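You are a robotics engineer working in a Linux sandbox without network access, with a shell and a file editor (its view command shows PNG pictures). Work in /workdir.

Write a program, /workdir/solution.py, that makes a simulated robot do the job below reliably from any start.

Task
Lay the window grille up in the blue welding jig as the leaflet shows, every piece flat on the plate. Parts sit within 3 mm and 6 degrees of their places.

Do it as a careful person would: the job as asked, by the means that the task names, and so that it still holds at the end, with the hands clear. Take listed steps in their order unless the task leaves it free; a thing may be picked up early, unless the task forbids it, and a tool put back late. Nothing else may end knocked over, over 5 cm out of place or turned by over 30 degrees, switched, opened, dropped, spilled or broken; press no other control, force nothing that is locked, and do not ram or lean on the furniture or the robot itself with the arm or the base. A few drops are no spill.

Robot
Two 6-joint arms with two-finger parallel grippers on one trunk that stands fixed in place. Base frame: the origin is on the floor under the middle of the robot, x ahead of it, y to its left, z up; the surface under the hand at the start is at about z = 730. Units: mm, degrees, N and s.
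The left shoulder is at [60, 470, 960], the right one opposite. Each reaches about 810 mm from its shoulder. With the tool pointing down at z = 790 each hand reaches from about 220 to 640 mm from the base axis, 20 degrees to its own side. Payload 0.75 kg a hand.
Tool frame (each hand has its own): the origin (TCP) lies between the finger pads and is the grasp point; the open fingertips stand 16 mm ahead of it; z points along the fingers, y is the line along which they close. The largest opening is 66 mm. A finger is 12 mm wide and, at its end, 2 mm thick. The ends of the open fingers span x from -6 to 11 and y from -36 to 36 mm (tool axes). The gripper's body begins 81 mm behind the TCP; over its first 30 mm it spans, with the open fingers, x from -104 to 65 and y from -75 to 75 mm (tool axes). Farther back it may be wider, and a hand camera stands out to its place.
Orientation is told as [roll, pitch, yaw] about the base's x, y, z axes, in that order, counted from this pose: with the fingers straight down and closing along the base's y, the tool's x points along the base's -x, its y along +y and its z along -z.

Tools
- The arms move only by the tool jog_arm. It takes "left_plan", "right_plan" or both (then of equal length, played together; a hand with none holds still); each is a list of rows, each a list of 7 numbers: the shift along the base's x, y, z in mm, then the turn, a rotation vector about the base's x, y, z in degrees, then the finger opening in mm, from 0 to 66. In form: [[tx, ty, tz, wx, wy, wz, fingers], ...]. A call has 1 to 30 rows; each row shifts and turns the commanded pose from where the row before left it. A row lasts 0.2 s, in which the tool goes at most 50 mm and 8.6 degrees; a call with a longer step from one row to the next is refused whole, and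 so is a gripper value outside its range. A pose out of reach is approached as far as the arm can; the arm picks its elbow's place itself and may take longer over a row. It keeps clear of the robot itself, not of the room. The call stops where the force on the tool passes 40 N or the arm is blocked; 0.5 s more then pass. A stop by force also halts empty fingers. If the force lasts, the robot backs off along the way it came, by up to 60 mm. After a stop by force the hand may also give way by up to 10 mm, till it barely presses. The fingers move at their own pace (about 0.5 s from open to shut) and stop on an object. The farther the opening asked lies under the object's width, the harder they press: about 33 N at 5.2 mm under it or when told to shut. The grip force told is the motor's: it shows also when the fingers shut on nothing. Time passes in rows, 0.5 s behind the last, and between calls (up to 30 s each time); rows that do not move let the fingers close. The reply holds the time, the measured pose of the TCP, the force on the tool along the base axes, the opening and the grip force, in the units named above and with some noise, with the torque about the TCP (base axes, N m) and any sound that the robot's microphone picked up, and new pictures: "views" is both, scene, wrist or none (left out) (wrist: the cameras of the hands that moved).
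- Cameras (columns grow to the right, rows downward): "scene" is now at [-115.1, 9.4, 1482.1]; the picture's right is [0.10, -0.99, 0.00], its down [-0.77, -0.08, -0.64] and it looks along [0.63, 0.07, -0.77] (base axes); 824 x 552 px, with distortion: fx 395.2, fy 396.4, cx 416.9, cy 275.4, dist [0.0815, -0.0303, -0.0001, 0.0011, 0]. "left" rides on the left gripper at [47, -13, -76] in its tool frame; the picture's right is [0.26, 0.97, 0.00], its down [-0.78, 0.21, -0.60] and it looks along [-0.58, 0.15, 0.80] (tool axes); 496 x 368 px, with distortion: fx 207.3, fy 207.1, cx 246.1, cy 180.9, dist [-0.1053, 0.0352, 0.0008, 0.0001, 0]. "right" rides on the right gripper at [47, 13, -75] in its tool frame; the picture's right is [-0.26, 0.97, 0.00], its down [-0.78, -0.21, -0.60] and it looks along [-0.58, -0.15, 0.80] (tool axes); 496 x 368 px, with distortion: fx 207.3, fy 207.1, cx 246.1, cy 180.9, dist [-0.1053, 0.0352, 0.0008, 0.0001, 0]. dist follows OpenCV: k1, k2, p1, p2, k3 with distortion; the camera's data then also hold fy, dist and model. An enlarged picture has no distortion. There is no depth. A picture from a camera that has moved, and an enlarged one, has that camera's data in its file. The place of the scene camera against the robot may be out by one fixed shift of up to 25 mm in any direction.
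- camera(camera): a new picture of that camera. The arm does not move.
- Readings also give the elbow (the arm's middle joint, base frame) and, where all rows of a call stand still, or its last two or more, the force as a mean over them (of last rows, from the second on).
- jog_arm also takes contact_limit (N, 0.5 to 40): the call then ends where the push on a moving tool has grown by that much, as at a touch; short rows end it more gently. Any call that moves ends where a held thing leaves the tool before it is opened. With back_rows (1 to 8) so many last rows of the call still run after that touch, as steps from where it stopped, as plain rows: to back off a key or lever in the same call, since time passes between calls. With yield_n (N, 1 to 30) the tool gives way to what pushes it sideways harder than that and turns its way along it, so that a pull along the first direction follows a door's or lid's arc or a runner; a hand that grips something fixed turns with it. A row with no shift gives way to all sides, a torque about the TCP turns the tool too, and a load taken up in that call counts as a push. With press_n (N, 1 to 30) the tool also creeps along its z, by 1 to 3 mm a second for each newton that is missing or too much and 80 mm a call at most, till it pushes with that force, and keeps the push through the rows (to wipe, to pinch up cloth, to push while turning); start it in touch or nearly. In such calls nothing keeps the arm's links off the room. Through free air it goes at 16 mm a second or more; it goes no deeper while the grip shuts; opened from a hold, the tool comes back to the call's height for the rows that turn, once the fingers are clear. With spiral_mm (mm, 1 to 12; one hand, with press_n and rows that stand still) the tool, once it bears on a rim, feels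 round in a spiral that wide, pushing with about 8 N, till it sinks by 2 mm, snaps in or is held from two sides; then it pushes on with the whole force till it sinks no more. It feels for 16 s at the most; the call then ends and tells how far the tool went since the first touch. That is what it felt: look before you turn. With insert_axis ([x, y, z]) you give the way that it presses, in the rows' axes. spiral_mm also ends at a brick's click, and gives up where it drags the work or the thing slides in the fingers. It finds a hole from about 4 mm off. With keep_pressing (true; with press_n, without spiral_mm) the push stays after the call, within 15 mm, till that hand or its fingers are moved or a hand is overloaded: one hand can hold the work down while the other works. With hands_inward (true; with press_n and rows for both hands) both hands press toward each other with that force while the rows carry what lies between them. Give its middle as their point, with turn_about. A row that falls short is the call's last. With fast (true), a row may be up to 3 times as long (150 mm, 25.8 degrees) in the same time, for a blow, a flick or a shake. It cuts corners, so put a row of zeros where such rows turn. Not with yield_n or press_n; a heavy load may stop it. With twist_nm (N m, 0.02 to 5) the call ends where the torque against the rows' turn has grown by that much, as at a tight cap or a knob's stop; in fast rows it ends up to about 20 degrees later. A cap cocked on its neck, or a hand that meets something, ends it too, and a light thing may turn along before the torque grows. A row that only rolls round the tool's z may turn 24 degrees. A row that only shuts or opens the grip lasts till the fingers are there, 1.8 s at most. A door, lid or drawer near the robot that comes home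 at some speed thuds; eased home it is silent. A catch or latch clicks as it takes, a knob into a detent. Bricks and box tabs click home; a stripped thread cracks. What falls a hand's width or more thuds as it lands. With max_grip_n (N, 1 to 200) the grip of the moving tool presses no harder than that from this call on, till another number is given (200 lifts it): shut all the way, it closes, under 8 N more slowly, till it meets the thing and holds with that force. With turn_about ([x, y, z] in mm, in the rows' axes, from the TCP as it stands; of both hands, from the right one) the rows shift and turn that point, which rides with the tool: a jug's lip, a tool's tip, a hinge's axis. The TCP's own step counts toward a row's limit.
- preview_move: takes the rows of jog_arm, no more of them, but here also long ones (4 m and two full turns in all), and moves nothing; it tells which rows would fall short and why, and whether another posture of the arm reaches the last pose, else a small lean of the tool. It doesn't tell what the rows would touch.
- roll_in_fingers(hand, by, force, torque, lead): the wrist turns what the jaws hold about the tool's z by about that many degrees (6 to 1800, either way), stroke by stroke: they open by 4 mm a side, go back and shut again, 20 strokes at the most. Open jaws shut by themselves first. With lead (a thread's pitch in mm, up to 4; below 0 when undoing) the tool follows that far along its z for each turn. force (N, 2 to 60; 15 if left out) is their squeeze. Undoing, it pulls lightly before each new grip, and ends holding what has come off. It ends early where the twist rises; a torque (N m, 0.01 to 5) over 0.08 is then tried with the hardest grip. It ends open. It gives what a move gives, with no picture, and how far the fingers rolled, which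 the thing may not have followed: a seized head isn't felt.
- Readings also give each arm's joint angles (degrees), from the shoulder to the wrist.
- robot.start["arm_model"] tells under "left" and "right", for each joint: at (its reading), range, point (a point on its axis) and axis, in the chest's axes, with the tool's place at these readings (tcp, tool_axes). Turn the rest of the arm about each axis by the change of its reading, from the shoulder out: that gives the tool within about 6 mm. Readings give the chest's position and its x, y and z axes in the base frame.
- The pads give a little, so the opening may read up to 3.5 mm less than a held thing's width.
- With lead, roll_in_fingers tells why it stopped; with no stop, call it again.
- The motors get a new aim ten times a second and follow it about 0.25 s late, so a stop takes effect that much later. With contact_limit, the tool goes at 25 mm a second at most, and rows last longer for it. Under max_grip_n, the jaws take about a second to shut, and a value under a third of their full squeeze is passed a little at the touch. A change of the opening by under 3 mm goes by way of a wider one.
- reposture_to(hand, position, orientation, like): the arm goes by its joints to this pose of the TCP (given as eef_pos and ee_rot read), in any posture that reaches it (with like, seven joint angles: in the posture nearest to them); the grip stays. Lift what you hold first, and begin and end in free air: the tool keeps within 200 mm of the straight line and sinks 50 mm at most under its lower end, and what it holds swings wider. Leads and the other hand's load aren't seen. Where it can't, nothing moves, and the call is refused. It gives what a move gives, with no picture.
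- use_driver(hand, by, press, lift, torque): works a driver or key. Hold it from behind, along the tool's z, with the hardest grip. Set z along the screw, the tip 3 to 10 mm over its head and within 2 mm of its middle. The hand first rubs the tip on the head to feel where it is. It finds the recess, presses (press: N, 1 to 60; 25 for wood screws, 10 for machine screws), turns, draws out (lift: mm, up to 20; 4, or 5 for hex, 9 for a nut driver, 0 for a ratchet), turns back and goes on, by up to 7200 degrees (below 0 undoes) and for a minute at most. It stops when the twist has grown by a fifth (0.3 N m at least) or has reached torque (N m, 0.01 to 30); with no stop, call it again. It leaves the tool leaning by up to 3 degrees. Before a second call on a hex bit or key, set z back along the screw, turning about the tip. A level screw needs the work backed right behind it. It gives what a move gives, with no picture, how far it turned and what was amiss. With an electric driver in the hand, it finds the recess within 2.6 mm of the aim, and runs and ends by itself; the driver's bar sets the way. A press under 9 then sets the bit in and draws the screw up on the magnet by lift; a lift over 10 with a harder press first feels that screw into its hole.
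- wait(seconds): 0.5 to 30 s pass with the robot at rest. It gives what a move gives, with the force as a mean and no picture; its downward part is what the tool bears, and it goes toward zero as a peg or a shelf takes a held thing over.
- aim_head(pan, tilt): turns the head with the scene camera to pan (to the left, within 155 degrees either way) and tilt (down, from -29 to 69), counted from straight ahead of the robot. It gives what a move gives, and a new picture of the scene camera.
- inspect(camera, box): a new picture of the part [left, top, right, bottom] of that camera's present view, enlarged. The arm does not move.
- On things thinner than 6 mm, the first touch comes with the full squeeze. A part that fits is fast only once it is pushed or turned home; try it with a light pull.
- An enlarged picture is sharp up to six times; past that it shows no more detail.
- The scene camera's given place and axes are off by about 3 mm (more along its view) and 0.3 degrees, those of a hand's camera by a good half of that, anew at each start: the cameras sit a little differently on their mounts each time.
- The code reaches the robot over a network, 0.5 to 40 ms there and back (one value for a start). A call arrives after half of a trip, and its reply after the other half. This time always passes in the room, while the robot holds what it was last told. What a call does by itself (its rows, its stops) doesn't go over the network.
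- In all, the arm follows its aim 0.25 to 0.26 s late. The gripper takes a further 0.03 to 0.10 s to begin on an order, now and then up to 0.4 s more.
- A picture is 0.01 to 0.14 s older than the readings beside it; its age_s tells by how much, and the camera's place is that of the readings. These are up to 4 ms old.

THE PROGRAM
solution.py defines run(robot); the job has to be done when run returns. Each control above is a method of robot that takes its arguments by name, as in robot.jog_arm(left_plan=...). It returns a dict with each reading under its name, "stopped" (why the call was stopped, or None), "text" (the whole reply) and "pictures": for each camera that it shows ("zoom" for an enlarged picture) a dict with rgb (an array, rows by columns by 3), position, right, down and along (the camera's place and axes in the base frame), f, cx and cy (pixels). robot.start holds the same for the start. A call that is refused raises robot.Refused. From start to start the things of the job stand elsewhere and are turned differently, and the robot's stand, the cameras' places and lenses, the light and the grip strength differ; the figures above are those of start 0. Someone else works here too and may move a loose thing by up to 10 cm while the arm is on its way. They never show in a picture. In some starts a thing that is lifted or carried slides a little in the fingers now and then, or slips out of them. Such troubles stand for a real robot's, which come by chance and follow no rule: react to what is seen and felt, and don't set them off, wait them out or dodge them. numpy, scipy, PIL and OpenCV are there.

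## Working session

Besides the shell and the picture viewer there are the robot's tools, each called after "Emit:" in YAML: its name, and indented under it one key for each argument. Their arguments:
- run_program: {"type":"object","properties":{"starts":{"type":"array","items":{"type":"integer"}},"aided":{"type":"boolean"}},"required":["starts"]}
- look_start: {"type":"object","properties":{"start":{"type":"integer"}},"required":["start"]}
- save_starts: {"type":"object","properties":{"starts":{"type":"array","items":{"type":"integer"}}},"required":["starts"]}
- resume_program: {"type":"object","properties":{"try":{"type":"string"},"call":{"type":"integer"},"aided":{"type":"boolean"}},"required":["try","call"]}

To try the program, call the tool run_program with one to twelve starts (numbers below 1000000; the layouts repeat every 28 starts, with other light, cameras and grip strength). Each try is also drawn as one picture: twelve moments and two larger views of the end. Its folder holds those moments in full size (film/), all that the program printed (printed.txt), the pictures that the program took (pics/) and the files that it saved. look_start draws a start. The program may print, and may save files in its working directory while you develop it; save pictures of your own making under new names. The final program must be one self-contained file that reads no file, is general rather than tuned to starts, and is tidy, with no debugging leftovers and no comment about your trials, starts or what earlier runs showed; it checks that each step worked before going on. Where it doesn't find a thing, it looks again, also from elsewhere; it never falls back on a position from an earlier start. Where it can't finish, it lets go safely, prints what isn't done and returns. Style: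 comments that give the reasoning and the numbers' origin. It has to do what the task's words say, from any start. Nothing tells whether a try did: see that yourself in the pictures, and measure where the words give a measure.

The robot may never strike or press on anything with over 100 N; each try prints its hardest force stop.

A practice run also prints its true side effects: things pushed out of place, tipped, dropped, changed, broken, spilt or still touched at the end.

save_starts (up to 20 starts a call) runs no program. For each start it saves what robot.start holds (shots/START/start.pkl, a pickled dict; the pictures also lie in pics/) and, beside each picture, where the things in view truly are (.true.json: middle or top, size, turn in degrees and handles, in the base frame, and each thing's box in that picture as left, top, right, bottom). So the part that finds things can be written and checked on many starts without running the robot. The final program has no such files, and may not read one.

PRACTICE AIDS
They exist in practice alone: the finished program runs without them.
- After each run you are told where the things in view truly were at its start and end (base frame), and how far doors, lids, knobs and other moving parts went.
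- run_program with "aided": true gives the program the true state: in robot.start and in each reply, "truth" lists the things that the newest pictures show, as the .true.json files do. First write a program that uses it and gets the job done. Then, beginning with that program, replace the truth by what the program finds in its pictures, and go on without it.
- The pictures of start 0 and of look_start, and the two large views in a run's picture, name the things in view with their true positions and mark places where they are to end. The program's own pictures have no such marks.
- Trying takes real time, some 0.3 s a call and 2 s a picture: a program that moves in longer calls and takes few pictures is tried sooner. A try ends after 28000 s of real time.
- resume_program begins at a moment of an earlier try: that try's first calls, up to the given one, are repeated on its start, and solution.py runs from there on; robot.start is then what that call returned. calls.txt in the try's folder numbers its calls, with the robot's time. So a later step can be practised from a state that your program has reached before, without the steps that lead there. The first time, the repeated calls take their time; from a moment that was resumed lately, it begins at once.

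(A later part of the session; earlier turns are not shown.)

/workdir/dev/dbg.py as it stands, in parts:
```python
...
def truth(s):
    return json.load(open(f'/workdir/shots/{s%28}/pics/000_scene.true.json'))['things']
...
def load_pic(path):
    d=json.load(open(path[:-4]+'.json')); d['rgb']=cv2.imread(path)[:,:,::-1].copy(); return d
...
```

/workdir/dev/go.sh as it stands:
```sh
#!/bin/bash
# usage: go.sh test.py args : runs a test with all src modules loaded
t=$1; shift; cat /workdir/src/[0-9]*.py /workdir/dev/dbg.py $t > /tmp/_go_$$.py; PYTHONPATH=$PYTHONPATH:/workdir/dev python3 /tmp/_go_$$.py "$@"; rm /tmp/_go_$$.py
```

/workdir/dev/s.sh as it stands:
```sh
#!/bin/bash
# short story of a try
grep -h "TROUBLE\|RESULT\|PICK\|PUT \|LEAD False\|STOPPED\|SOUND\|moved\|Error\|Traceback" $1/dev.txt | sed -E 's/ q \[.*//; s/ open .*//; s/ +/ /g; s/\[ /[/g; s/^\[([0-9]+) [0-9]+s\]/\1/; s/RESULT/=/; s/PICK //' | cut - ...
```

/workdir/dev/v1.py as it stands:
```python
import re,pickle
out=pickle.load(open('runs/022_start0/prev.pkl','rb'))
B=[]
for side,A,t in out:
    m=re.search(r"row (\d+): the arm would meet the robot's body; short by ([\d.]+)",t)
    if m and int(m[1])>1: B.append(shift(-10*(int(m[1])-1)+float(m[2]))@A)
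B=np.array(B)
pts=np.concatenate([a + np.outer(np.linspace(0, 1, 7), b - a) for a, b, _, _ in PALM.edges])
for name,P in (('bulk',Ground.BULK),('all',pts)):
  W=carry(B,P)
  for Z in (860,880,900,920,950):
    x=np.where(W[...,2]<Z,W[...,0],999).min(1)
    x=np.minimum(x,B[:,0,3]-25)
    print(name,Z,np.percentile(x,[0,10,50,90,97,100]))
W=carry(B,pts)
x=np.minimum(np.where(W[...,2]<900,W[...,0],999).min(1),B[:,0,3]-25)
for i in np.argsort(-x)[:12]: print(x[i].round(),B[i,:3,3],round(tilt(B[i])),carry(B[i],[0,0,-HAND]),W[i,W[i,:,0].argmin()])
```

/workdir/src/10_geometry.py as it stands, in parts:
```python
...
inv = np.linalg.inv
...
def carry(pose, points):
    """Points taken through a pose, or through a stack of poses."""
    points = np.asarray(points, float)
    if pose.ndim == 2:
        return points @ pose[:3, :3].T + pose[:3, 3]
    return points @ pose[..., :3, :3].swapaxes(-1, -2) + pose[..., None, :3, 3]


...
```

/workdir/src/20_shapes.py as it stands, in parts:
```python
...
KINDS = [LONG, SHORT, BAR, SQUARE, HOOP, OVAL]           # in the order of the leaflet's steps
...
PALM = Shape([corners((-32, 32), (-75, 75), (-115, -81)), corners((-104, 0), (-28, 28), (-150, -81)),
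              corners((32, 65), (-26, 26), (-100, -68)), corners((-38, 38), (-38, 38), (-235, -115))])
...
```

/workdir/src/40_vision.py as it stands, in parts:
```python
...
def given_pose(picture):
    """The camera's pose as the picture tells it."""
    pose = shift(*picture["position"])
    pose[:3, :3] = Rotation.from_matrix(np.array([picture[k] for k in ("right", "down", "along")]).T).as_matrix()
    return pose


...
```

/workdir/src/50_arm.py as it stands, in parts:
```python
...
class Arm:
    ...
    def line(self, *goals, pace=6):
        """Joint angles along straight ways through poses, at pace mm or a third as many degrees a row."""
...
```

View /workdir/runs/020_start4/film.png

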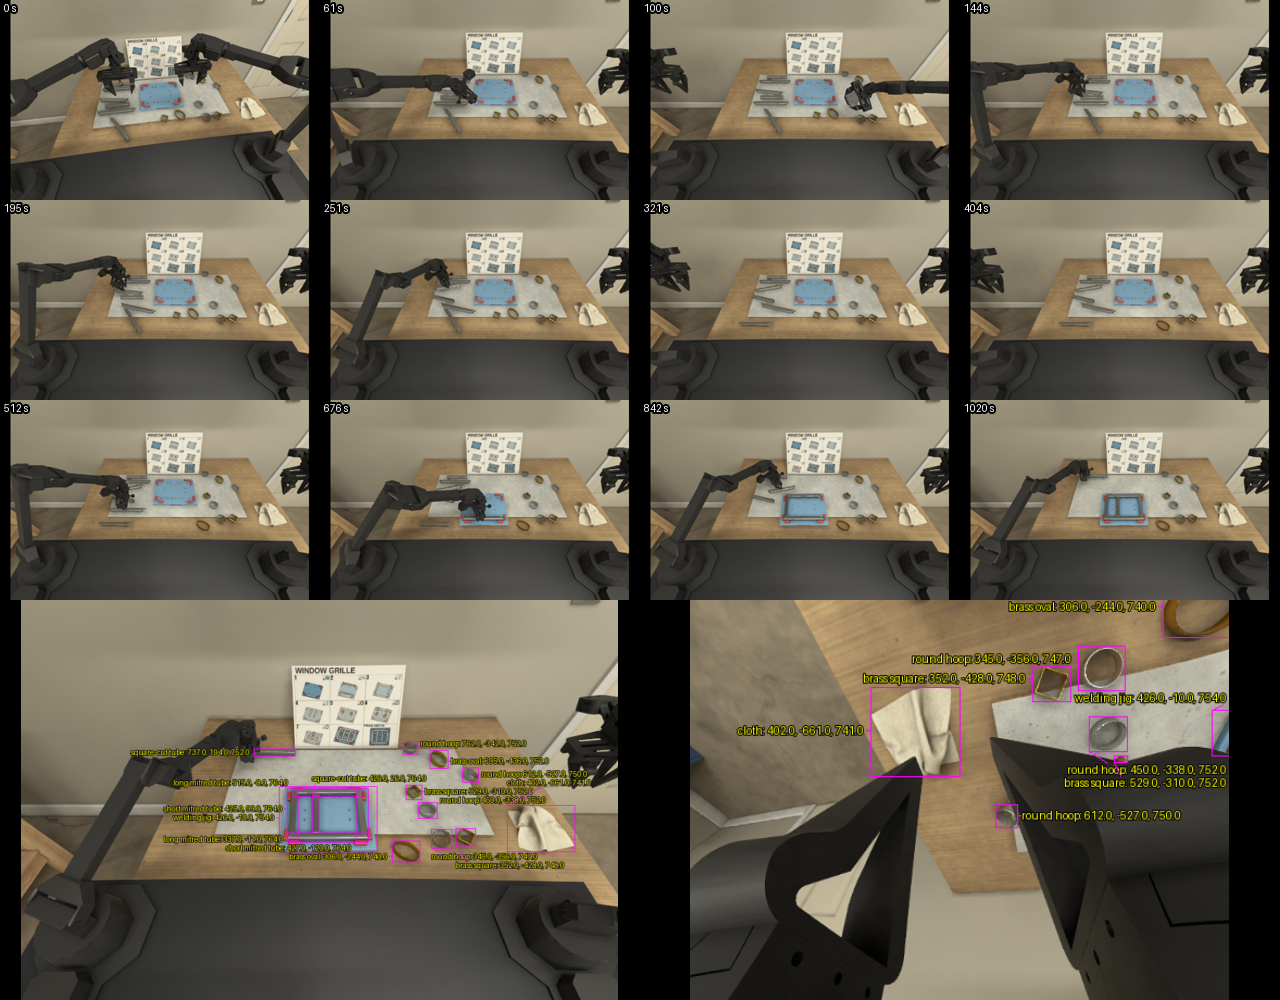

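```bash
cd /workdir && dev/s.sh runs/020_start4 | head -60; cat dev/t7.py; sed -n 1,80p dev/dbg.py; ls shots | head -50 | tr '\n' ' '
```

```text
39 left LONG(462,206,761 y-90 t0) roll 0 lean 5 w20
55 TROUBLE there is no room to put the long mitred tube down
61 PUT LONG(424,157,761 y-105 t0)
70 left BAR(514,205,761 y90 t0) roll 0 lean 5 w20
87 PUT BAR(506,267,761 y75 t0)
96 left SHORT(565,234,761 y-98 t0) roll 0 lean 5 w20
113 PUT SHORT(603,239,761 y-75 t0)
122 left SHORT(336,178,757 y35 t7) roll 0 lean 5 w20
140 PUT SHORT(317,286,749 y-90 t0)
149 right OVAL(381,-196,761 y-147 t0) roll 0 lean 5 w52
166 PUT OVAL(303,-244,749 y-120 t0)
174 right SQUARE(368,-94,761 y72 t3) roll 0 lean 5 w38
189 PUT SQUARE(525,-315,761 y30 t0)
197 left LONG(420,157,761 y-105 t0) roll 0 lean -0 w20
206 TROUBLE there is no room to put the long mitred tube down
212 PUT LONG(413,208,761 y-90 t0)
220 left LONG(409,208,761 y-91 t0) roll 0 lean -10 w20
233 TROUBLE there is no room to put the long mitred tube down
239 PUT LONG(413,226,761 y-90 t0)
247 left LONG(409,226,761 y-91 t0) roll 0 lean -5 w20
259 TROUBLE there is no room to put the long mitred tube down
265 PUT LONG(411,214,761 y-90 t0)
297 moved [425.5 -11.0 762.5 0.2 0.1 90.0]
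307 left LONG(393,251,766 y-98 t2) roll 0 lean 5 w20
347 = LONG ok [0.4 0.0 -0.4] [-0.4 -0.0 -0.6]
347 left LONG(672,205,761 y-90 t0) roll -20 lean 10 w20
368 PUT LONG(267,75,749 y-89 t0)
377 right LONG(265,75,749 y-90 t0) roll 0 lean 25 w20
413 = LONG ok [1.1 0.1 0.1] [1.1 0.1 -0.0]
413 left SHORT(312,281,749 y-91 t0) roll 0 lean 5 w20
445 = SHORT ok [0.2 0.0 -0.0] [-0.1 -0.2 -0.0]
445 left SHORT(588,144,761 y-75 t0) roll 0 lean 15 w20
464 PUT SHORT(262,74,749 y91 t0)
472 right SHORT(261,74,749 y91 t0) roll 0 lean 5 w20
500 = SHORT ok [0.9 0.0 0.7] [0.2 -0.9 -0.3]
500 left BAR(502,265,761 y-106 t1) roll 0 lean -0 w20
529 = BAR ok [0.1 0.0 0.1] [0.0 0.1 -0.0]
529 TROUBLE no hand can get at a square-cut tube
538 TROUBLE no hand can get at a square-cut tube
544 TROUBLE no hand can get at a square-cut tube
550 left BAR(722,194,762 y89 t0) roll -30 lean 5 w20
562 TROUBLE the fingers missed the square-cut tube
for s in range(28):
    arms,jig,board,parts=fake_world(s); row=[]; t0=time.time()
    for p in parts:
        G=Ground(jig,board,[o for o in parts if KINDS.index(o.kind)>=KINDS.index(p.kind)])
        c,i,T=min((best_pick(a,p,G,0) for a in arms),key=lambda r:r[0])
        if c>11:
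            if i is None: row.append(p.kind.name[:8]+" NONE %s %.0f"%(p.pose[:3,3],tilt(p.pose))); continue
            g=GRASPS[p.kind]; R=g.poses[i]
            row.append('%s c%.0f roll%.0f tilt%.0f w%d x%.0f'%(p.kind.name[:8],c,np.degrees(np.arcsin(R[2,1])),tilt(R),g.widths[i],carry(R,TIP)[0]))
    if row: print(s,'; '.join(row))
import json,pickle,time,sys,glob,os
from scipy.optimize import least_squares
np.set_printoptions(suppress=True,precision=2,linewidth=200,floatmode='fixed',sign=' ')
def overlay(view,items,scale=1,im=None):
    if im is None: im=cv2.resize(view.rgb[:,:,::-1],None,fx=scale,fy=scale,interpolation=cv2.INTER_CUBIC)
    for body,pose,col in items:
        p,t=view.marks(body,pose,2.0)
        if len(p)==0: continue
        for u in (view.pixels(carry(pose,p))+.5)*scale-.5: cv2.circle(im,(int(round(u[0]*8)),int(round(u[1]*8))),6,col,-1,cv2.LINE_AA,3)
    return im
def truth(s):
    return json.load(open(f'/workdir/shots/{s%28}/pics/000_scene.true.json'))['things']
class Fake: pass
def fake_world(s):
    rb=Fake(); rb.start=pickle.load(open(f'/workdir/shots/{s}/start.pkl','rb'))
    arms=[Arm(rb,sd) for sd in('left','right')]
    tr=truth(s); T=lambda t:shift(*t['centre'])@turn(z=t['yaw'])
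    jig=T([t for t in tr if t['name']=='welding jig'][0])
    b=[t for t in tr if t['name']=='white job board']; board=shift(563,b[0]['centre'][1] if b else 10,742)@turn(z=90)
    parts=[Part(k,T(t)) for t in tr for k in KINDS if k.name==t['name']]
    return arms,jig,board,parts
import io
def load_ck(path):
    class U(pickle.Unpickler):
        def persistent_load(s,i): return None if i=='robot' else KINDS[int(i[1:])] if i[0]=='k' else SLOTS[int(i[1:])] if i[0]=='s' else globals()[i[1:]]
        def find_class(s,m,n): return globals()[n] if n in('Job','Arm','Part','Head','View') else super().find_class(m,n)
    return U(open(path,'rb')).load()
def load_f(path):
    L=pickle.load(open(path,'rb')); return [View(d,d['pose']) for d in L[:-3]],L[-3],L[-2],L[-1]
def load_pic(path):
    d=json.load(open(path[:-4]+'.json')); d['rgb']=cv2.imread(path)[:,:,::-1].copy(); return d
def survey_view(folder):
    P=stitched([load_pic(f) for f in sorted(glob.glob(folder+'/pics/*_zoom.png'))[:6]]); return View(P,given_pose(P))
SH={'long mitred tube':'LONG','short mitred tube':'SHORT','square-cut tube':'BAR','brass square':'SQUARE','round hoop':'HOOP','brass oval':'OVAL'}
0 1 10 11 12 13 14 15 16 17 18 19 2 20 21 22 23 24 25 26 27 3 4 5 6 7 8 9 
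```

```bash
cd /workdir && cat > dev/v2.py <<'EOF'
names=set()
for s in range(28):
    tr=truth(s); b=[t for t in tr if t['name']=='white job board']; by=b[0]['centre'][1] if b else np.nan
    jg=[t for t in tr if t['name']=='welding jig'][0]
    oth=[(t['name'],np.round(t['centre'][:2]).astype(int).tolist(),np.round(t.get('size',[0,0])[:2]).astype(int).tolist()) for t in tr if t['name'] not in [k.name for k in KINDS]+['white job board','welding jig']]
    ys=[t['centre'][1]-by for t in tr if t['name'] in [k.name for k in KINDS]]
    print(s,'board',by,'jig',np.round(jg['centre'][:2]),round(jg['yaw']),'parts dy %.0f %.0f'%(min(ys),max(ys)),oth)
EOF
dev/go.sh dev/v2.py
```

```text
0 board 10.0 jig [ 578.00   10.00] -90 parts dy -463 365 []
1 board -90.0 jig [578.00 -90.00] -90 parts dy -424 373 []
2 board 10.0 jig [ 578.00   10.00] -90 parts dy -465 309 []
3 board 60.0 jig [ 578.00   60.00] -90 parts dy -461 395 []
4 board -90.0 jig [578.00 -90.00] -90 parts dy -437 325 []
5 board 10.0 jig [ 578.00   10.00] -90 parts dy -472 342 []
6 board -40.0 jig [578.00 -40.00] -90 parts dy -444 396 []
7 board 10.0 jig [ 578.00   10.00] -90 parts dy -391 356 []
8 board 10.0 jig [ 563.00   24.00] -2 parts dy -473 380 []
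9 board 60.0 jig [ 578.00   60.00] -90 parts dy -425 364 []
10 board -40.0 jig [578.00 -40.00] -90 parts dy -455 363 []
11 board 10.0 jig [ 578.00   10.00] -90 parts dy -380 360 []
12 board nan jig [ 578.00   10.00] -90 parts dy nan nan [('cloth', [402, -561], [0, 0])]
13 board -40.0 jig [607.00 -56.00] -175 parts dy -438 361 []
14 board 10.0 jig [ 577.00   27.00] -10 parts dy -472 344 []
15 board 10.0 jig [531.00  -7.00] -8 parts dy -469 311 []
16 board 10.0 jig [ 578.00   10.00] -90 parts dy -408 385 []
17 board 10.0 jig [ 578.00   10.00] -90 parts dy -402 372 []
18 board 10.0 jig [ 578.00   10.00] -90 parts dy -395 378 []
19 board -40.0 jig [578.00 -40.00] -90 parts dy -382 385 []
20 board 10.0 jig [ 578.00   10.00] -90 parts dy -436 320 []
21 board 10.0 jig [ 578.00   10.00] -90 parts dy -464 362 []
22 board -90.0 jig [578.00 -90.00] -90 parts dy -435 379 []
23 board 10.0 jig [ 578.00   10.00] -90 parts dy -418 322 []
24 board -90.0 jig [ 628.00 -105.00] -89 parts dy -471 390 []
25 board 10.0 jig [ 578.00   10.00] -90 parts dy -440 366 []
26 board -40.0 jig [587.00 -49.00] -7 parts dy -463 374 []
27 board 10.0 jig [ 578.00   10.00] -90 parts dy -391 361 []
```

```bash
cd /workdir && cat > dev/v3.py <<'EOF'
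# top-down views of the table for several layouts
ims=[]
for s in map(int,sys.argv[1:]):
    d=load_pic(f'shots/{s}/pics/000_scene.png'); P=given_pose(d)
    X,Y=np.meshgrid(np.arange(1000,150,-3.),np.arange(900,-900,-3.),indexing='ij')
    L=carry(inv(P),np.stack([X,Y,0*X+730],-1).reshape(-1,3))
    K=np.array([[d['f'],0,d['cx']],[0,d.get('fy',d['f']),d['cy']],[0,0,1]])
    px=cv2.projectPoints(L,np.zeros(3),np.zeros(3),K,np.array(d.get('dist',[0]*5),float))[0].reshape(*X.shape,2).astype(np.float32)
    im=cv2.remap(d['rgb'][:,:,::-1],px,None,cv2.INTER_LINEAR).copy()
    b=[t for t in truth(s) if t['name']=='white job board']; by=b[0]['centre'][1] if b else 10
    for y in(-600,600): cv2.line(im,(int((900-by-y)/3),0),(int((900-by-y)/3),300),(0,0,255),1)
    cv2.line(im,(0,250),(600,250),(0,0,255),1); cv2.putText(im,str(s),(5,20),0,0.7,(0,255,255),2)
    ims.append(im)
cv2.imwrite('/tmp/top.jpg',np.vstack([np.hstack(ims[i:i+2]) for i in range(0,len(ims),2)]))
EOF
dev/go.sh dev/v3.py 0 4 7 12 14 19 24 26
```

```text
(no output)
```

View /tmp/top.jpg

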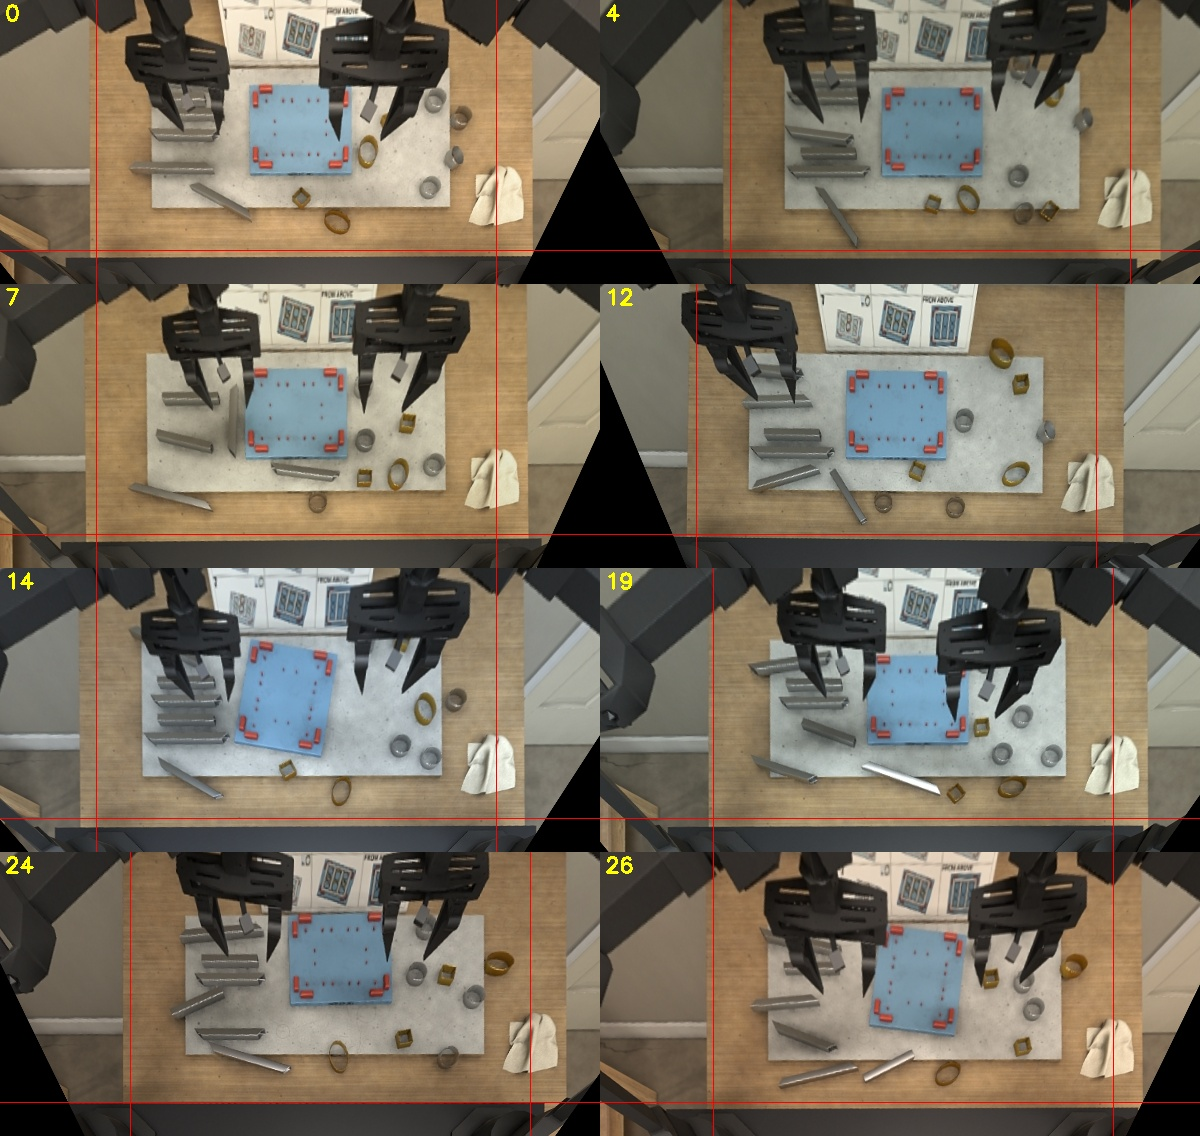

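```bash
cd /workdir && dev/go.sh dev/t7.py; awk -F'[][ ]' '$2>=550 && $2<=563' runs/020_start4/dev.txt | cut -c1-200; grep -n "roll -[23][05]\|roll [23][05] lean" runs/020_start*/dev.txt | grep PICK | cut -c1-200
```

```text
2 square-c c13 roll-25 tilt35 w20 x-20
4 square-c c21 roll-30 tilt31 w20 x60
5 long mit c21 roll-30 tilt30 w20 x-60
12 brass ov c14 roll20 tilt40 w2 x-14
15 square-c c19 roll-30 tilt31 w20 x-40
16 square-c c15 roll-25 tilt32 w20 x-20
17 square-c c13 roll-30 tilt31 w20 x-0
19 brass ov NONE [ 768.00 -326.00  751.00] 0
20 square-c c16 roll-30 tilt33 w20 x-20
21 square-c NONE [ 770.00  322.00  751.00] 0
22 square-c c13 roll-30 tilt30 w20 x0
23 long mit c15 roll-30 tilt30 w20 x0
[550 981s] survey jig [425.6 -11.8 762.5   0.2   0.2  90.5] 14 BAR(722,194,762 y89 t0) OVAL(694,-439,761 y10 t0) HOOP(343,-357,757 y62 t18) HOOP(448,-340,761 y95 t0) HOOP(610,-530,758 y-41 t26) SQUARE
[550 981s] checkpoint
[550 981s] PICK left BAR(722,194,762 y89 t0) roll -30 lean 5 w20 open 34 tip [-60.0   1.6   0.9] q [ -20.3   79.1   26.4   10.0   44.7 -111.0]
[552 1012s]    travel miss [ 1.9 -0.9  0.4  0.1  0.1 -0.0]
[554 1012s]    fit before grasp s [ 77] seen 258 d [ 3.2  2.6  1.4  0.5  0.4  0.4] sd [ 0.3  0.5  0.8  0.8  0.5  0.3] #78
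[555 1014s]    slide 1 miss [ 0.9  1.1  1.8 -0.0 -0.4  0.1] F [-17.5   7.0   3.0] w 33.2
[556 1014s]    slide 1 miss [ 1.0  0.2  3.9  0.1 -0.4 -0.2] F [ 3.5 -1.6  1.3] w 33.2
[557 1015s]    slide 1 miss [-1.3 -0.8 -0.8 -0.3 -0.3 -0.2] F [-15.8   5.6   3.2] w 33.2
[558 1016s]    slide 1 miss [-0.5  1.6 -3.0  0.2  0.1  0.2] F [13.8 -6.1 -4.4] w 33.2
[559 1017s]    slide 1 miss [-1.0  0.7 -2.0  0.2  0.3  0.2] F [20.0 -7.2 -4.2] w 33.2
[560 1018s]    slide 1 miss [ 2.1 -2.4  2.9 -0.5 -0.3  0.1] F [-10.7   5.0   3.4] w 33.2
[561 1019s]    slide 1 miss [-1.2  1.5 -1.7  0.4  0.1 -0.1] F [-17.5   8.4   2.9] w 33.2
[562 1020s]    fingers 0 -> 0.1 grip 21.9
[562 1020s] TROUBLE the fingers missed the square-cut tube
[562 1020s]    fit last s [ 77] seen 258 d [ 3.2  2.6  1.4  0.5  0.4  0.4] sd [ 0.3  0.5  0.8  0.8  0.5  0.3] #79
runs/020_start0/dev.txt:150:[177 340s] PICK left LONG(708,336,770 y-98 t0) roll -20 lean 5 w20 open 33 tip [ 0.0  2.3 -2.0] q [ -8.2  77.7  26.0  -8.8  55.5 -88.5]
runs/020_start4/dev.txt:305:[347 682s] PICK left LONG(672,205,761 y-90 t0) roll -20 lean 10 w20 open 32 tip [-0.0  2.3 -1.6] q [ -23.6   76.4   30.3    1.4   51.0 -109.8]
runs/020_start4/dev.txt:520:[550 981s] PICK left BAR(722,194,762 y89 t0) roll -30 lean 5 w20 open 34 tip [-60.0   1.6   0.9] q [ -20.3   79.1   26.4   10.0   44.7 -111.0]
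runs/020_start5/dev.txt:197:[219 445s] PICK left LONG(725,258,772 y-93 t0) roll -30 lean 15 w20 open 33 tip [ 0.0  1.4  1.6] q [-13.8  79.1  26.8 -16.7  41.2 -90.2]
runs/020_start5/dev.txt:443:[426 727s] PICK right SHORT(389,-46,786 y-90 t68) roll 20 lean -0 w20 open 33 tip [ 0.0 -2.4 -2.4] q [ 52.2  62.4  51.9  -0.7  65.5 -37.6]
runs/020_start8/dev.txt:186:[213 383s] PICK left LONG(718,331,776 y-96 t0) roll -25 lean 5 w20 open 33 tip [ 0.0  2.1 -0.5] q [ -9.5  75.4  32.0  -6.1  47.6 -91.7]
```

```bash
cd /workdir && grep -B3 "BAD" runs/020_start8/dev.txt runs/020_start0/dev.txt | cut -c1-230; sed -i 's/^W=carry(B,pts)/B=B[B[:,0,3]>240]; W=carry(B,pts)/' dev/v1.py; cat >> dev/v1.py <<'EOF'
print(len(B))
sol=[carry(B,s) for s in PALM.solids]
V=carry(B,PALM.points)
for Z in (860,870,880,890,900):
  for k in (0,0.3,0.6,1):
    # clearance: x beyond a line that falls back above Z
    c=(V[...,0]+ (k*np.maximum(V[...,2]-Z,0))).min(1)
    print(Z,k,np.percentile(c,[0,10,50,90,100]))
EOF
dev/go.sh dev/v1.py | tail -21
```

```text
runs/020_start8/dev.txt-[182 347s]    jig: hand s0.77 seen 778 arm-world [-0.5  1.1  1.2  0.0  0.0  0.0] jig [ 410.1   12.4  179.8]
runs/020_start8/dev.txt-[182 347s]    fit laid s [ 80  72] seen 945 d [-3.6 -0.4 -0.2  0.0 -0.1  0.2] sd [ 0.3  0.0  0.2  0.2  0.1  0.0] #15
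runs/020_start8/dev.txt-[182 347s]    fit laid s [ 75  72] seen 952 d [-3.7 -0.4 -5.6 -0.3 -0.2  0.1] sd [ 0.6  0.1  0.7  0.4  0.2  0.1] #16
runs/020_start8/dev.txt:[182 347s] RESULT LONG BAD [ 3.6  0.2  0.0] [ 3.6  0.4 -0.2]
--
runs/020_start8/dev.txt-[278 478s]    jig: hand s0.56 seen 382 arm-world [-0.1 -0.1 -0.3 -0.0 -0.1 -0.1] jig [ 410.3   10.7  179.7]
runs/020_start8/dev.txt-[278 478s]    fit laid s [ 60  72] seen 690 d [-1.0  0.3 -0.1  0.1 -0.1 -0.3] sd [ 0.4  0.1  0.2  0.2  0.2  0.1] #32
runs/020_start8/dev.txt-[278 478s]    fit laid s [ 68  78] seen 525 d [ 1.1  0.2 -6.1  0.5 -1.9 -0.1] sd [ 0.7  0.1  0.8  0.6  0.6  0.1] #33
runs/020_start8/dev.txt:[278 478s] RESULT LONG BAD [ 1.2  0.1  2.8] [-1.1 -0.2 -1.1]
--
runs/020_start8/dev.txt-[303 503s]    jig: hand s0.54 seen 430 arm-world [-0.1 -0.0  0.0  0.0 -0.1 -0.1] jig [ 410.3   10.8  179.7]
runs/020_start8/dev.txt-[303 503s]    fit laid s [ 58  31] seen 695 d [-0.1 -0.0 -0.1  0.2 -0.1  0.1] sd [ 0.6  0.1  0.2  0.2  0.2  0.1] #38
runs/020_start8/dev.txt-[303 503s]    fit laid s [ 53  71] seen 605 d [-1.3 -0.9 -3.9 -4.3 -2.8 -0.4] sd [ 0.7  0.1  0.7  0.6  0.5  0.1] #39
runs/020_start8/dev.txt:[303 503s] RESULT LONG BAD [ 1.6  0.3  7.6] [ 1.3  0.9  1.1]
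--
runs/020_start8/dev.txt-[674 1013s]    jig: hand s0.59 seen 2290 arm-world [-1.2 -0.2  1.1 -0.3 -0.2  0.2] jig [ 410.3   10.9  179.7]
runs/020_start8/dev.txt-[674 1013s]    fit laid s [ 81  56] seen 669 d [-0.8 -2.5  0.0  0.2 -0.0  0.9] sd [ 0.1  0.1  0.1  0.2  0.2  0.3] #115
runs/020_start8/dev.txt-[674 1013s]    fit laid s [ 84  57] seen 742 d [-0.7 -2.5 -4.7  1.3 -0.7  1.1] sd [ 0.1  0.1  0.2  0.3  0.4  0.3] #116
runs/020_start8/dev.txt:[674 1013s] RESULT OVAL BAD [ 2.6  0.9  0.1] [ 0.8  2.5  0.0]
--
runs/020_start0/dev.txt-[541 876s]    jig: hand s0.62 seen 2772 arm-world [ 1.1 -0.0 -0.1 -0.0  0.2 -0.2] jig [426.3  -0.1  89.6]
runs/020_start0/dev.txt-[541 876s]    fit laid s [ 90  52] seen 359 d [-2.6 -0.4  0.4  0.0  0.1  0.0] sd [ 0.1  0.1  0.2  0.2  0.2  1.4] #86
runs/020_start0/dev.txt-[541 876s]    fit laid s [ 89  55] seen 505 d [-2.6 -0.5 -3.7  0.2  1.4  2.1] sd [ 0.1  0.1  0.3  0.5  0.5  2.4] #87
runs/020_start0/dev.txt:[541 876s] RESULT HOOP BAD [ 2.6  0.0  0.4] [-0.4  2.6  0.4]
122
860 0 [  89.91  122.55  163.88  174.05  179.45]
860 0.3 [ 107.72  131.24  168.12  174.15  179.45]
860 0.6 [ 113.24  139.34  168.26  174.15  179.45]
860 1 [ 116.69  150.37  168.43  174.15  179.45]
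870 0 [  89.91  122.55  163.88  174.05  179.45]
870 0.3 [ 104.72  129.64  167.04  174.15  179.45]
870 0.6 [ 107.24  134.69  167.98  174.15  179.45]
870 1 [ 110.60  142.73  168.11  174.15  179.45]
880 0 [  89.91  122.55  163.88  174.05  179.45]
880 0.3 [ 102.07  126.64  166.55  174.05  179.45]
880 0.6 [ 102.20  132.10  166.75  174.05  179.45]
880 1 [ 102.20  134.80  167.20  174.05  179.45]
890 0 [  89.91  122.55  163.88  174.05  179.45]
890 0.3 [  99.70  125.07  166.30  174.05  179.45]
890 0.6 [ 101.88  128.26  166.75  174.05  179.45]
890 1 [ 101.88  130.63  166.75  174.05  179.45]
900 0 [  89.91  122.55  163.88  174.05  179.45]
900 0.3 [  96.70  124.43  165.76  174.05  179.45]
900 0.6 [ 101.88  126.34  166.75  174.05  179.45]
900 1 [ 101.88  128.29  166.75  174.05  179.45]
```

```bash
cd /workdir && awk -F'[][ ]' '$2>=155 && $2<=212' runs/020_start8/dev.txt | sed -E 's/ +/ /g' | cut -c1-170
```

```text
[156 305s] survey jig [ 410.1 12.2 776.4 0.1 0.0 179.8] 14 LONG(718,331,776 y-96 t0) SHORT(558,382,775 y-90 t0) SHORT(474,291,775 y63 t0) BAR(609,359,774 y-95 t0) OVAL(55
[156 305s] checkpoint
[156 305s] PICK left LONG(328,299,763 y-91 t0) roll 0 lean 5 w20 open 35 tip [ 0.0 0.0 -3.0] q [-34.5 34.9 114.6 6.7 33.2 47.9]
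[157 321s] travel miss [-0.4 2.7 -1.6 0.1 -0.1 0.4]
[159 321s] fit before grasp s [ 80] seen 530 d [ 1.9 -0.8 -3.3 -0.4 -0.6 0.2] sd [ 0.1 0.8 0.7 0.5 0.4 0.1] #11
[160 323s] slide 1 miss [-0.3 -1.3 -0.2 -0.1 -0.3 -0.7] F [ 0.8 -1.6 3.0] w 35.3
[161 323s] slide 1 miss [ 0.1 -0.3 0.4 -0.1 0.4 0.7] F [ 1.2 -0.2 3.2] w 35.3
[162 325s] slide 1 miss [-1.0 -0.7 -0.8 0.3 0.1 -0.0] F [-4.4 3.3 2.8] w 35.3
[163 326s] slide 1 miss [-1.5 0.2 -0.8 0.3 0.4 0.0] F [-2.2 2.6 2.7] w 35.3
[164 327s] fingers 0 -> 19.4 grip 33.1
[166 330s] fit grasp s [ 75] seen 378 d [ 0.5 -0.1 -0.1 0.2 0.9 0.2] sd [ 0.1 1.5 0.5 0.6 0.5 0.1] #12
[166 330s] tip in part [ 0.1 -0.5 -2.1] roll 0.9 lean 4.8
[166 330s] LAY left LONG [ 0.0 -89.5] side [ 0.0 -1.0] q [-44.1 56.3 60.9 -3.8 66.7 -44.6]
[168 337s] travel miss [ 1.0 -0.1 2.0 -0.1 -0.2 0.1]
[170 337s] jig: hand s0.89 seen 420 arm-world [-0.6 1.1 0.6 0.0 0.0 0.1] jig [ 410.1 12.4 179.8]
[170 337s] fit grasp s [ 70 67] seen 752 d [ 1.2 -0.3 0.6 0.7 -1.4 -0.2] sd [ 0.7 0.1 0.5 0.4 0.5 0.1] #13
[170 337s] tip in part [-1.2 -0.2 -2.7] roll 0.2 lean 6.2
[170 337s] in hand: off [-0.7 1.9 34.9 -0.6 1.3 -0.4] top 38.6
[171 338s] slide 1 miss [ 0.6 -2.5 1.3 -0.7 -0.4 -0.2] F [-0.9 1.4 0.1] w 19.4
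[172 339s] slide 1 miss [-0.9 0.9 -0.7 0.3 0.0 -0.2] F [ 0.7 -1.3 2.2] w 19.4
[173 340s] slide 1 miss [-0.5 -0.1 -0.2 0.2 0.4 0.3] F [ 0.0 -0.2 0.3] w 19.4
[174 341s] slide 1 miss [ 0.7 0.1 -1.2 0.0 -0.2 0.2] F [-8.2 8.3 0.2] w 19.4
[175 342s] slide 1 miss [-0.6 0.3 0.4 0.0 0.2 -0.1] F [ 1.3 -1.5 1.5] w 19.4
[176 344s] slide 2 miss [ 0.2 0.6 -0.6 0.1 -0.1 -0.0] F [ 0.1 -1.1 3.0] w 19.4
[178 344s] jig: hand s0.85 seen 292 arm-world [-0.2 1.0 0.5 0.0 0.0 0.0] jig [ 410.1 12.4 179.8]
[178 344s] fit grasp s [ 72 67] seen 768 d [ 0.0 -0.2 1.1 0.2 -0.9 -0.3] sd [ 0.7 0.1 0.5 0.4 0.5 0.1] #14
[178 344s] tip in part [-1.3 -0.1 -3.9] roll 0.1 lean 7.1
[178 344s] in hand: off [ 0.3 1.1 1.7 0.1 0.7 -0.3] top 4.2
[178 344s] LEAD True
[179 346s] fingers 33.4 -> 33.6 grip 0.0
[182 347s] jig: hand s0.77 seen 778 arm-world [-0.5 1.1 1.2 0.0 0.0 0.0] jig [ 410.1 12.4 179.8]
[182 347s] fit laid s [ 80 72] seen 945 d [-3.6 -0.4 -0.2 0.0 -0.1 0.2] sd [ 0.3 0.0 0.2 0.2 0.1 0.0] #15
[182 347s] fit laid s [ 75 72] seen 952 d [-3.7 -0.4 -5.6 -0.3 -0.2 0.1] sd [ 0.6 0.1 0.7 0.4 0.2 0.1] #16
[182 347s] RESULT LONG BAD [ 3.6 0.2 0.0] [ 3.6 0.4 -0.2]
[182 347s] checkpoint
[182 347s] PICK left LONG(407,101,786 y-0 t0) roll 0 lean 5 w20 open 35 tip [ 0.0 -0.0 -3.0] q [-47.9 51.7 73.7 3.9 51.2 127.1]
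[184 360s] travel miss [ 0.7 1.6 -1.8 0.4 0.2 0.0]
[186 360s] fit before grasp s [ 67] seen 465 d [-0.8 -2.7 -0.9 0.3 -0.2 0.0] sd [ 0.9 0.2 0.7 1.0 0.5 0.1] #17
[187 361s] slide 1 miss [ 0.0 -4.1 2.0 -0.2 -0.3 -0.0] F [-2.4 2.1 2.4] w 35.5
[188 362s] slide 1 miss [-2.3 -0.5 -0.4 0.2 0.1 -0.1] F [-4.8 7.1 1.7] w 35.5
[189 362s] slide 1 miss [-1.7 0.2 -0.5 -0.0 0.1 -0.1] F [ 0.1 0.9 2.6] w 35.5
[190 363s] slide 1 miss [ 0.9 0.0 0.7 -0.1 -0.2 -0.1] F [-1.7 1.3 1.9] w 35.5
[191 364s] slide 1 miss [-0.6 0.2 -0.4 -0.1 0.2 0.1] F [ 1.0 -2.1 3.2] w 35.5
[192 365s] slide 1 miss [ 1.3 0.2 -0.6 0.4 -0.2 -0.1] F [ 0.6 -1.8 3.6] w 35.5
[193 366s] slide 1 miss [-1.0 1.1 -0.9 0.2 0.2 0.1] F [-5.0 6.7 2.5] w 35.5
[194 367s] fingers 0 -> 19.6 grip 33.5
[196 369s] fit grasp s [ 79] seen 398 d [-0.1 -0.0 0.4 -0.5 -1.1 -0.3] sd [ 1.5 0.1 0.5 0.4 0.6 0.1] #18
[196 369s] tip in part [ 1.0 0.1 -2.6] roll -0.5 lean 3.9
[196 369s] LAY left LONG [ 0.0 -89.5] side [ 0.0 -1.0] q [-47.1 50.8 71.5 3.0 55.2 128.5]
[197 372s] travel miss [ 1.6 -3.7 4.3 -0.5 -0.5 0.0]
[199 372s] jig: hand s0.68 seen 240 arm-world [ 0.5 -2.2 -0.3 -0.0 -0.1 0.1] jig [ 410.3 10.9 179.7]
[199 372s] fit grasp s [ 79 71] seen 635 d [ 2.1 0.1 0.5 0.0 0.8 -0.0] sd [ 0.5 0.1 0.4 0.4 0.4 0.1] #19
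[199 372s] tip in part [-1.1 -0.0 -3.1] roll -0.5 lean 4.7
[199 372s] in hand: off [ 0.9 -3.8 33.7 -0.7 -1.3 -0.1] top 37.4
[200 373s] slide 1 miss [ 0.6 -0.3 -1.3 0.3 -0.2 0.1] F [ 0.5 -1.3 1.4] w 19.6
[201 374s] slide 1 miss [-0.6 -0.6 0.4 -0.1 -0.0 0.0] F [-6.6 8.3 0.3] w 19.6
[202 374s] slide 1 miss [ 0.2 1.3 0.1 0.3 0.1 -0.0] F [ 1.0 -1.0 2.3] w 19.6
[203 375s] slide 1 miss [ 0.4 -1.1 -0.7 -0.4 -0.1 0.0] F [-7.3 7.6 -0.1] w 19.6
[204 376s] slide 1 miss [-0.4 -0.2 0.1 0.1 0.2 0.1] F [ 0.9 -2.2 1.3] w 19.6
[205 376s] slide 1 miss [-0.7 0.6 0.0 0.3 -0.1 -0.2] F [-7.1 7.1 1.7] w 19.6
[206 378s] slide 1 miss [-0.6 -0.8 0.4 0.0 -0.0 -0.2] F [ 0.2 -1.6 1.0] w 19.6
[207 380s] slide 2 miss [-0.1 -2.0 1.1 -0.5 0.1 0.1] F [-4.2 5.2 2.9] w 19.6
[209 380s] jig: hand s0.71 seen 178 arm-world [ 0.4 -2.2 0.8 -0.0 -0.0 0.1] jig [ 410.4 10.9 179.7]
[209 380s] fit grasp s [ 82 73] seen 442 d [ 1.7 0.0 -0.0 0.0 -1.2 0.1] sd [ 0.6 0.1 0.5 0.5 0.4 0.1] #20
[209 380s] tip in part [-2.9 -0.1 -3.0] roll -0.4 lean 3.6
[209 380s] in hand: off [-0.8 2.0 -2.2 -0.6 1.4 0.0] top 1.7
[209 380s] LEAD True
[210 382s] fingers 33.6 -> 33.3 grip 0.0
```

View /workdir/runs/020_start8/f039.jpg

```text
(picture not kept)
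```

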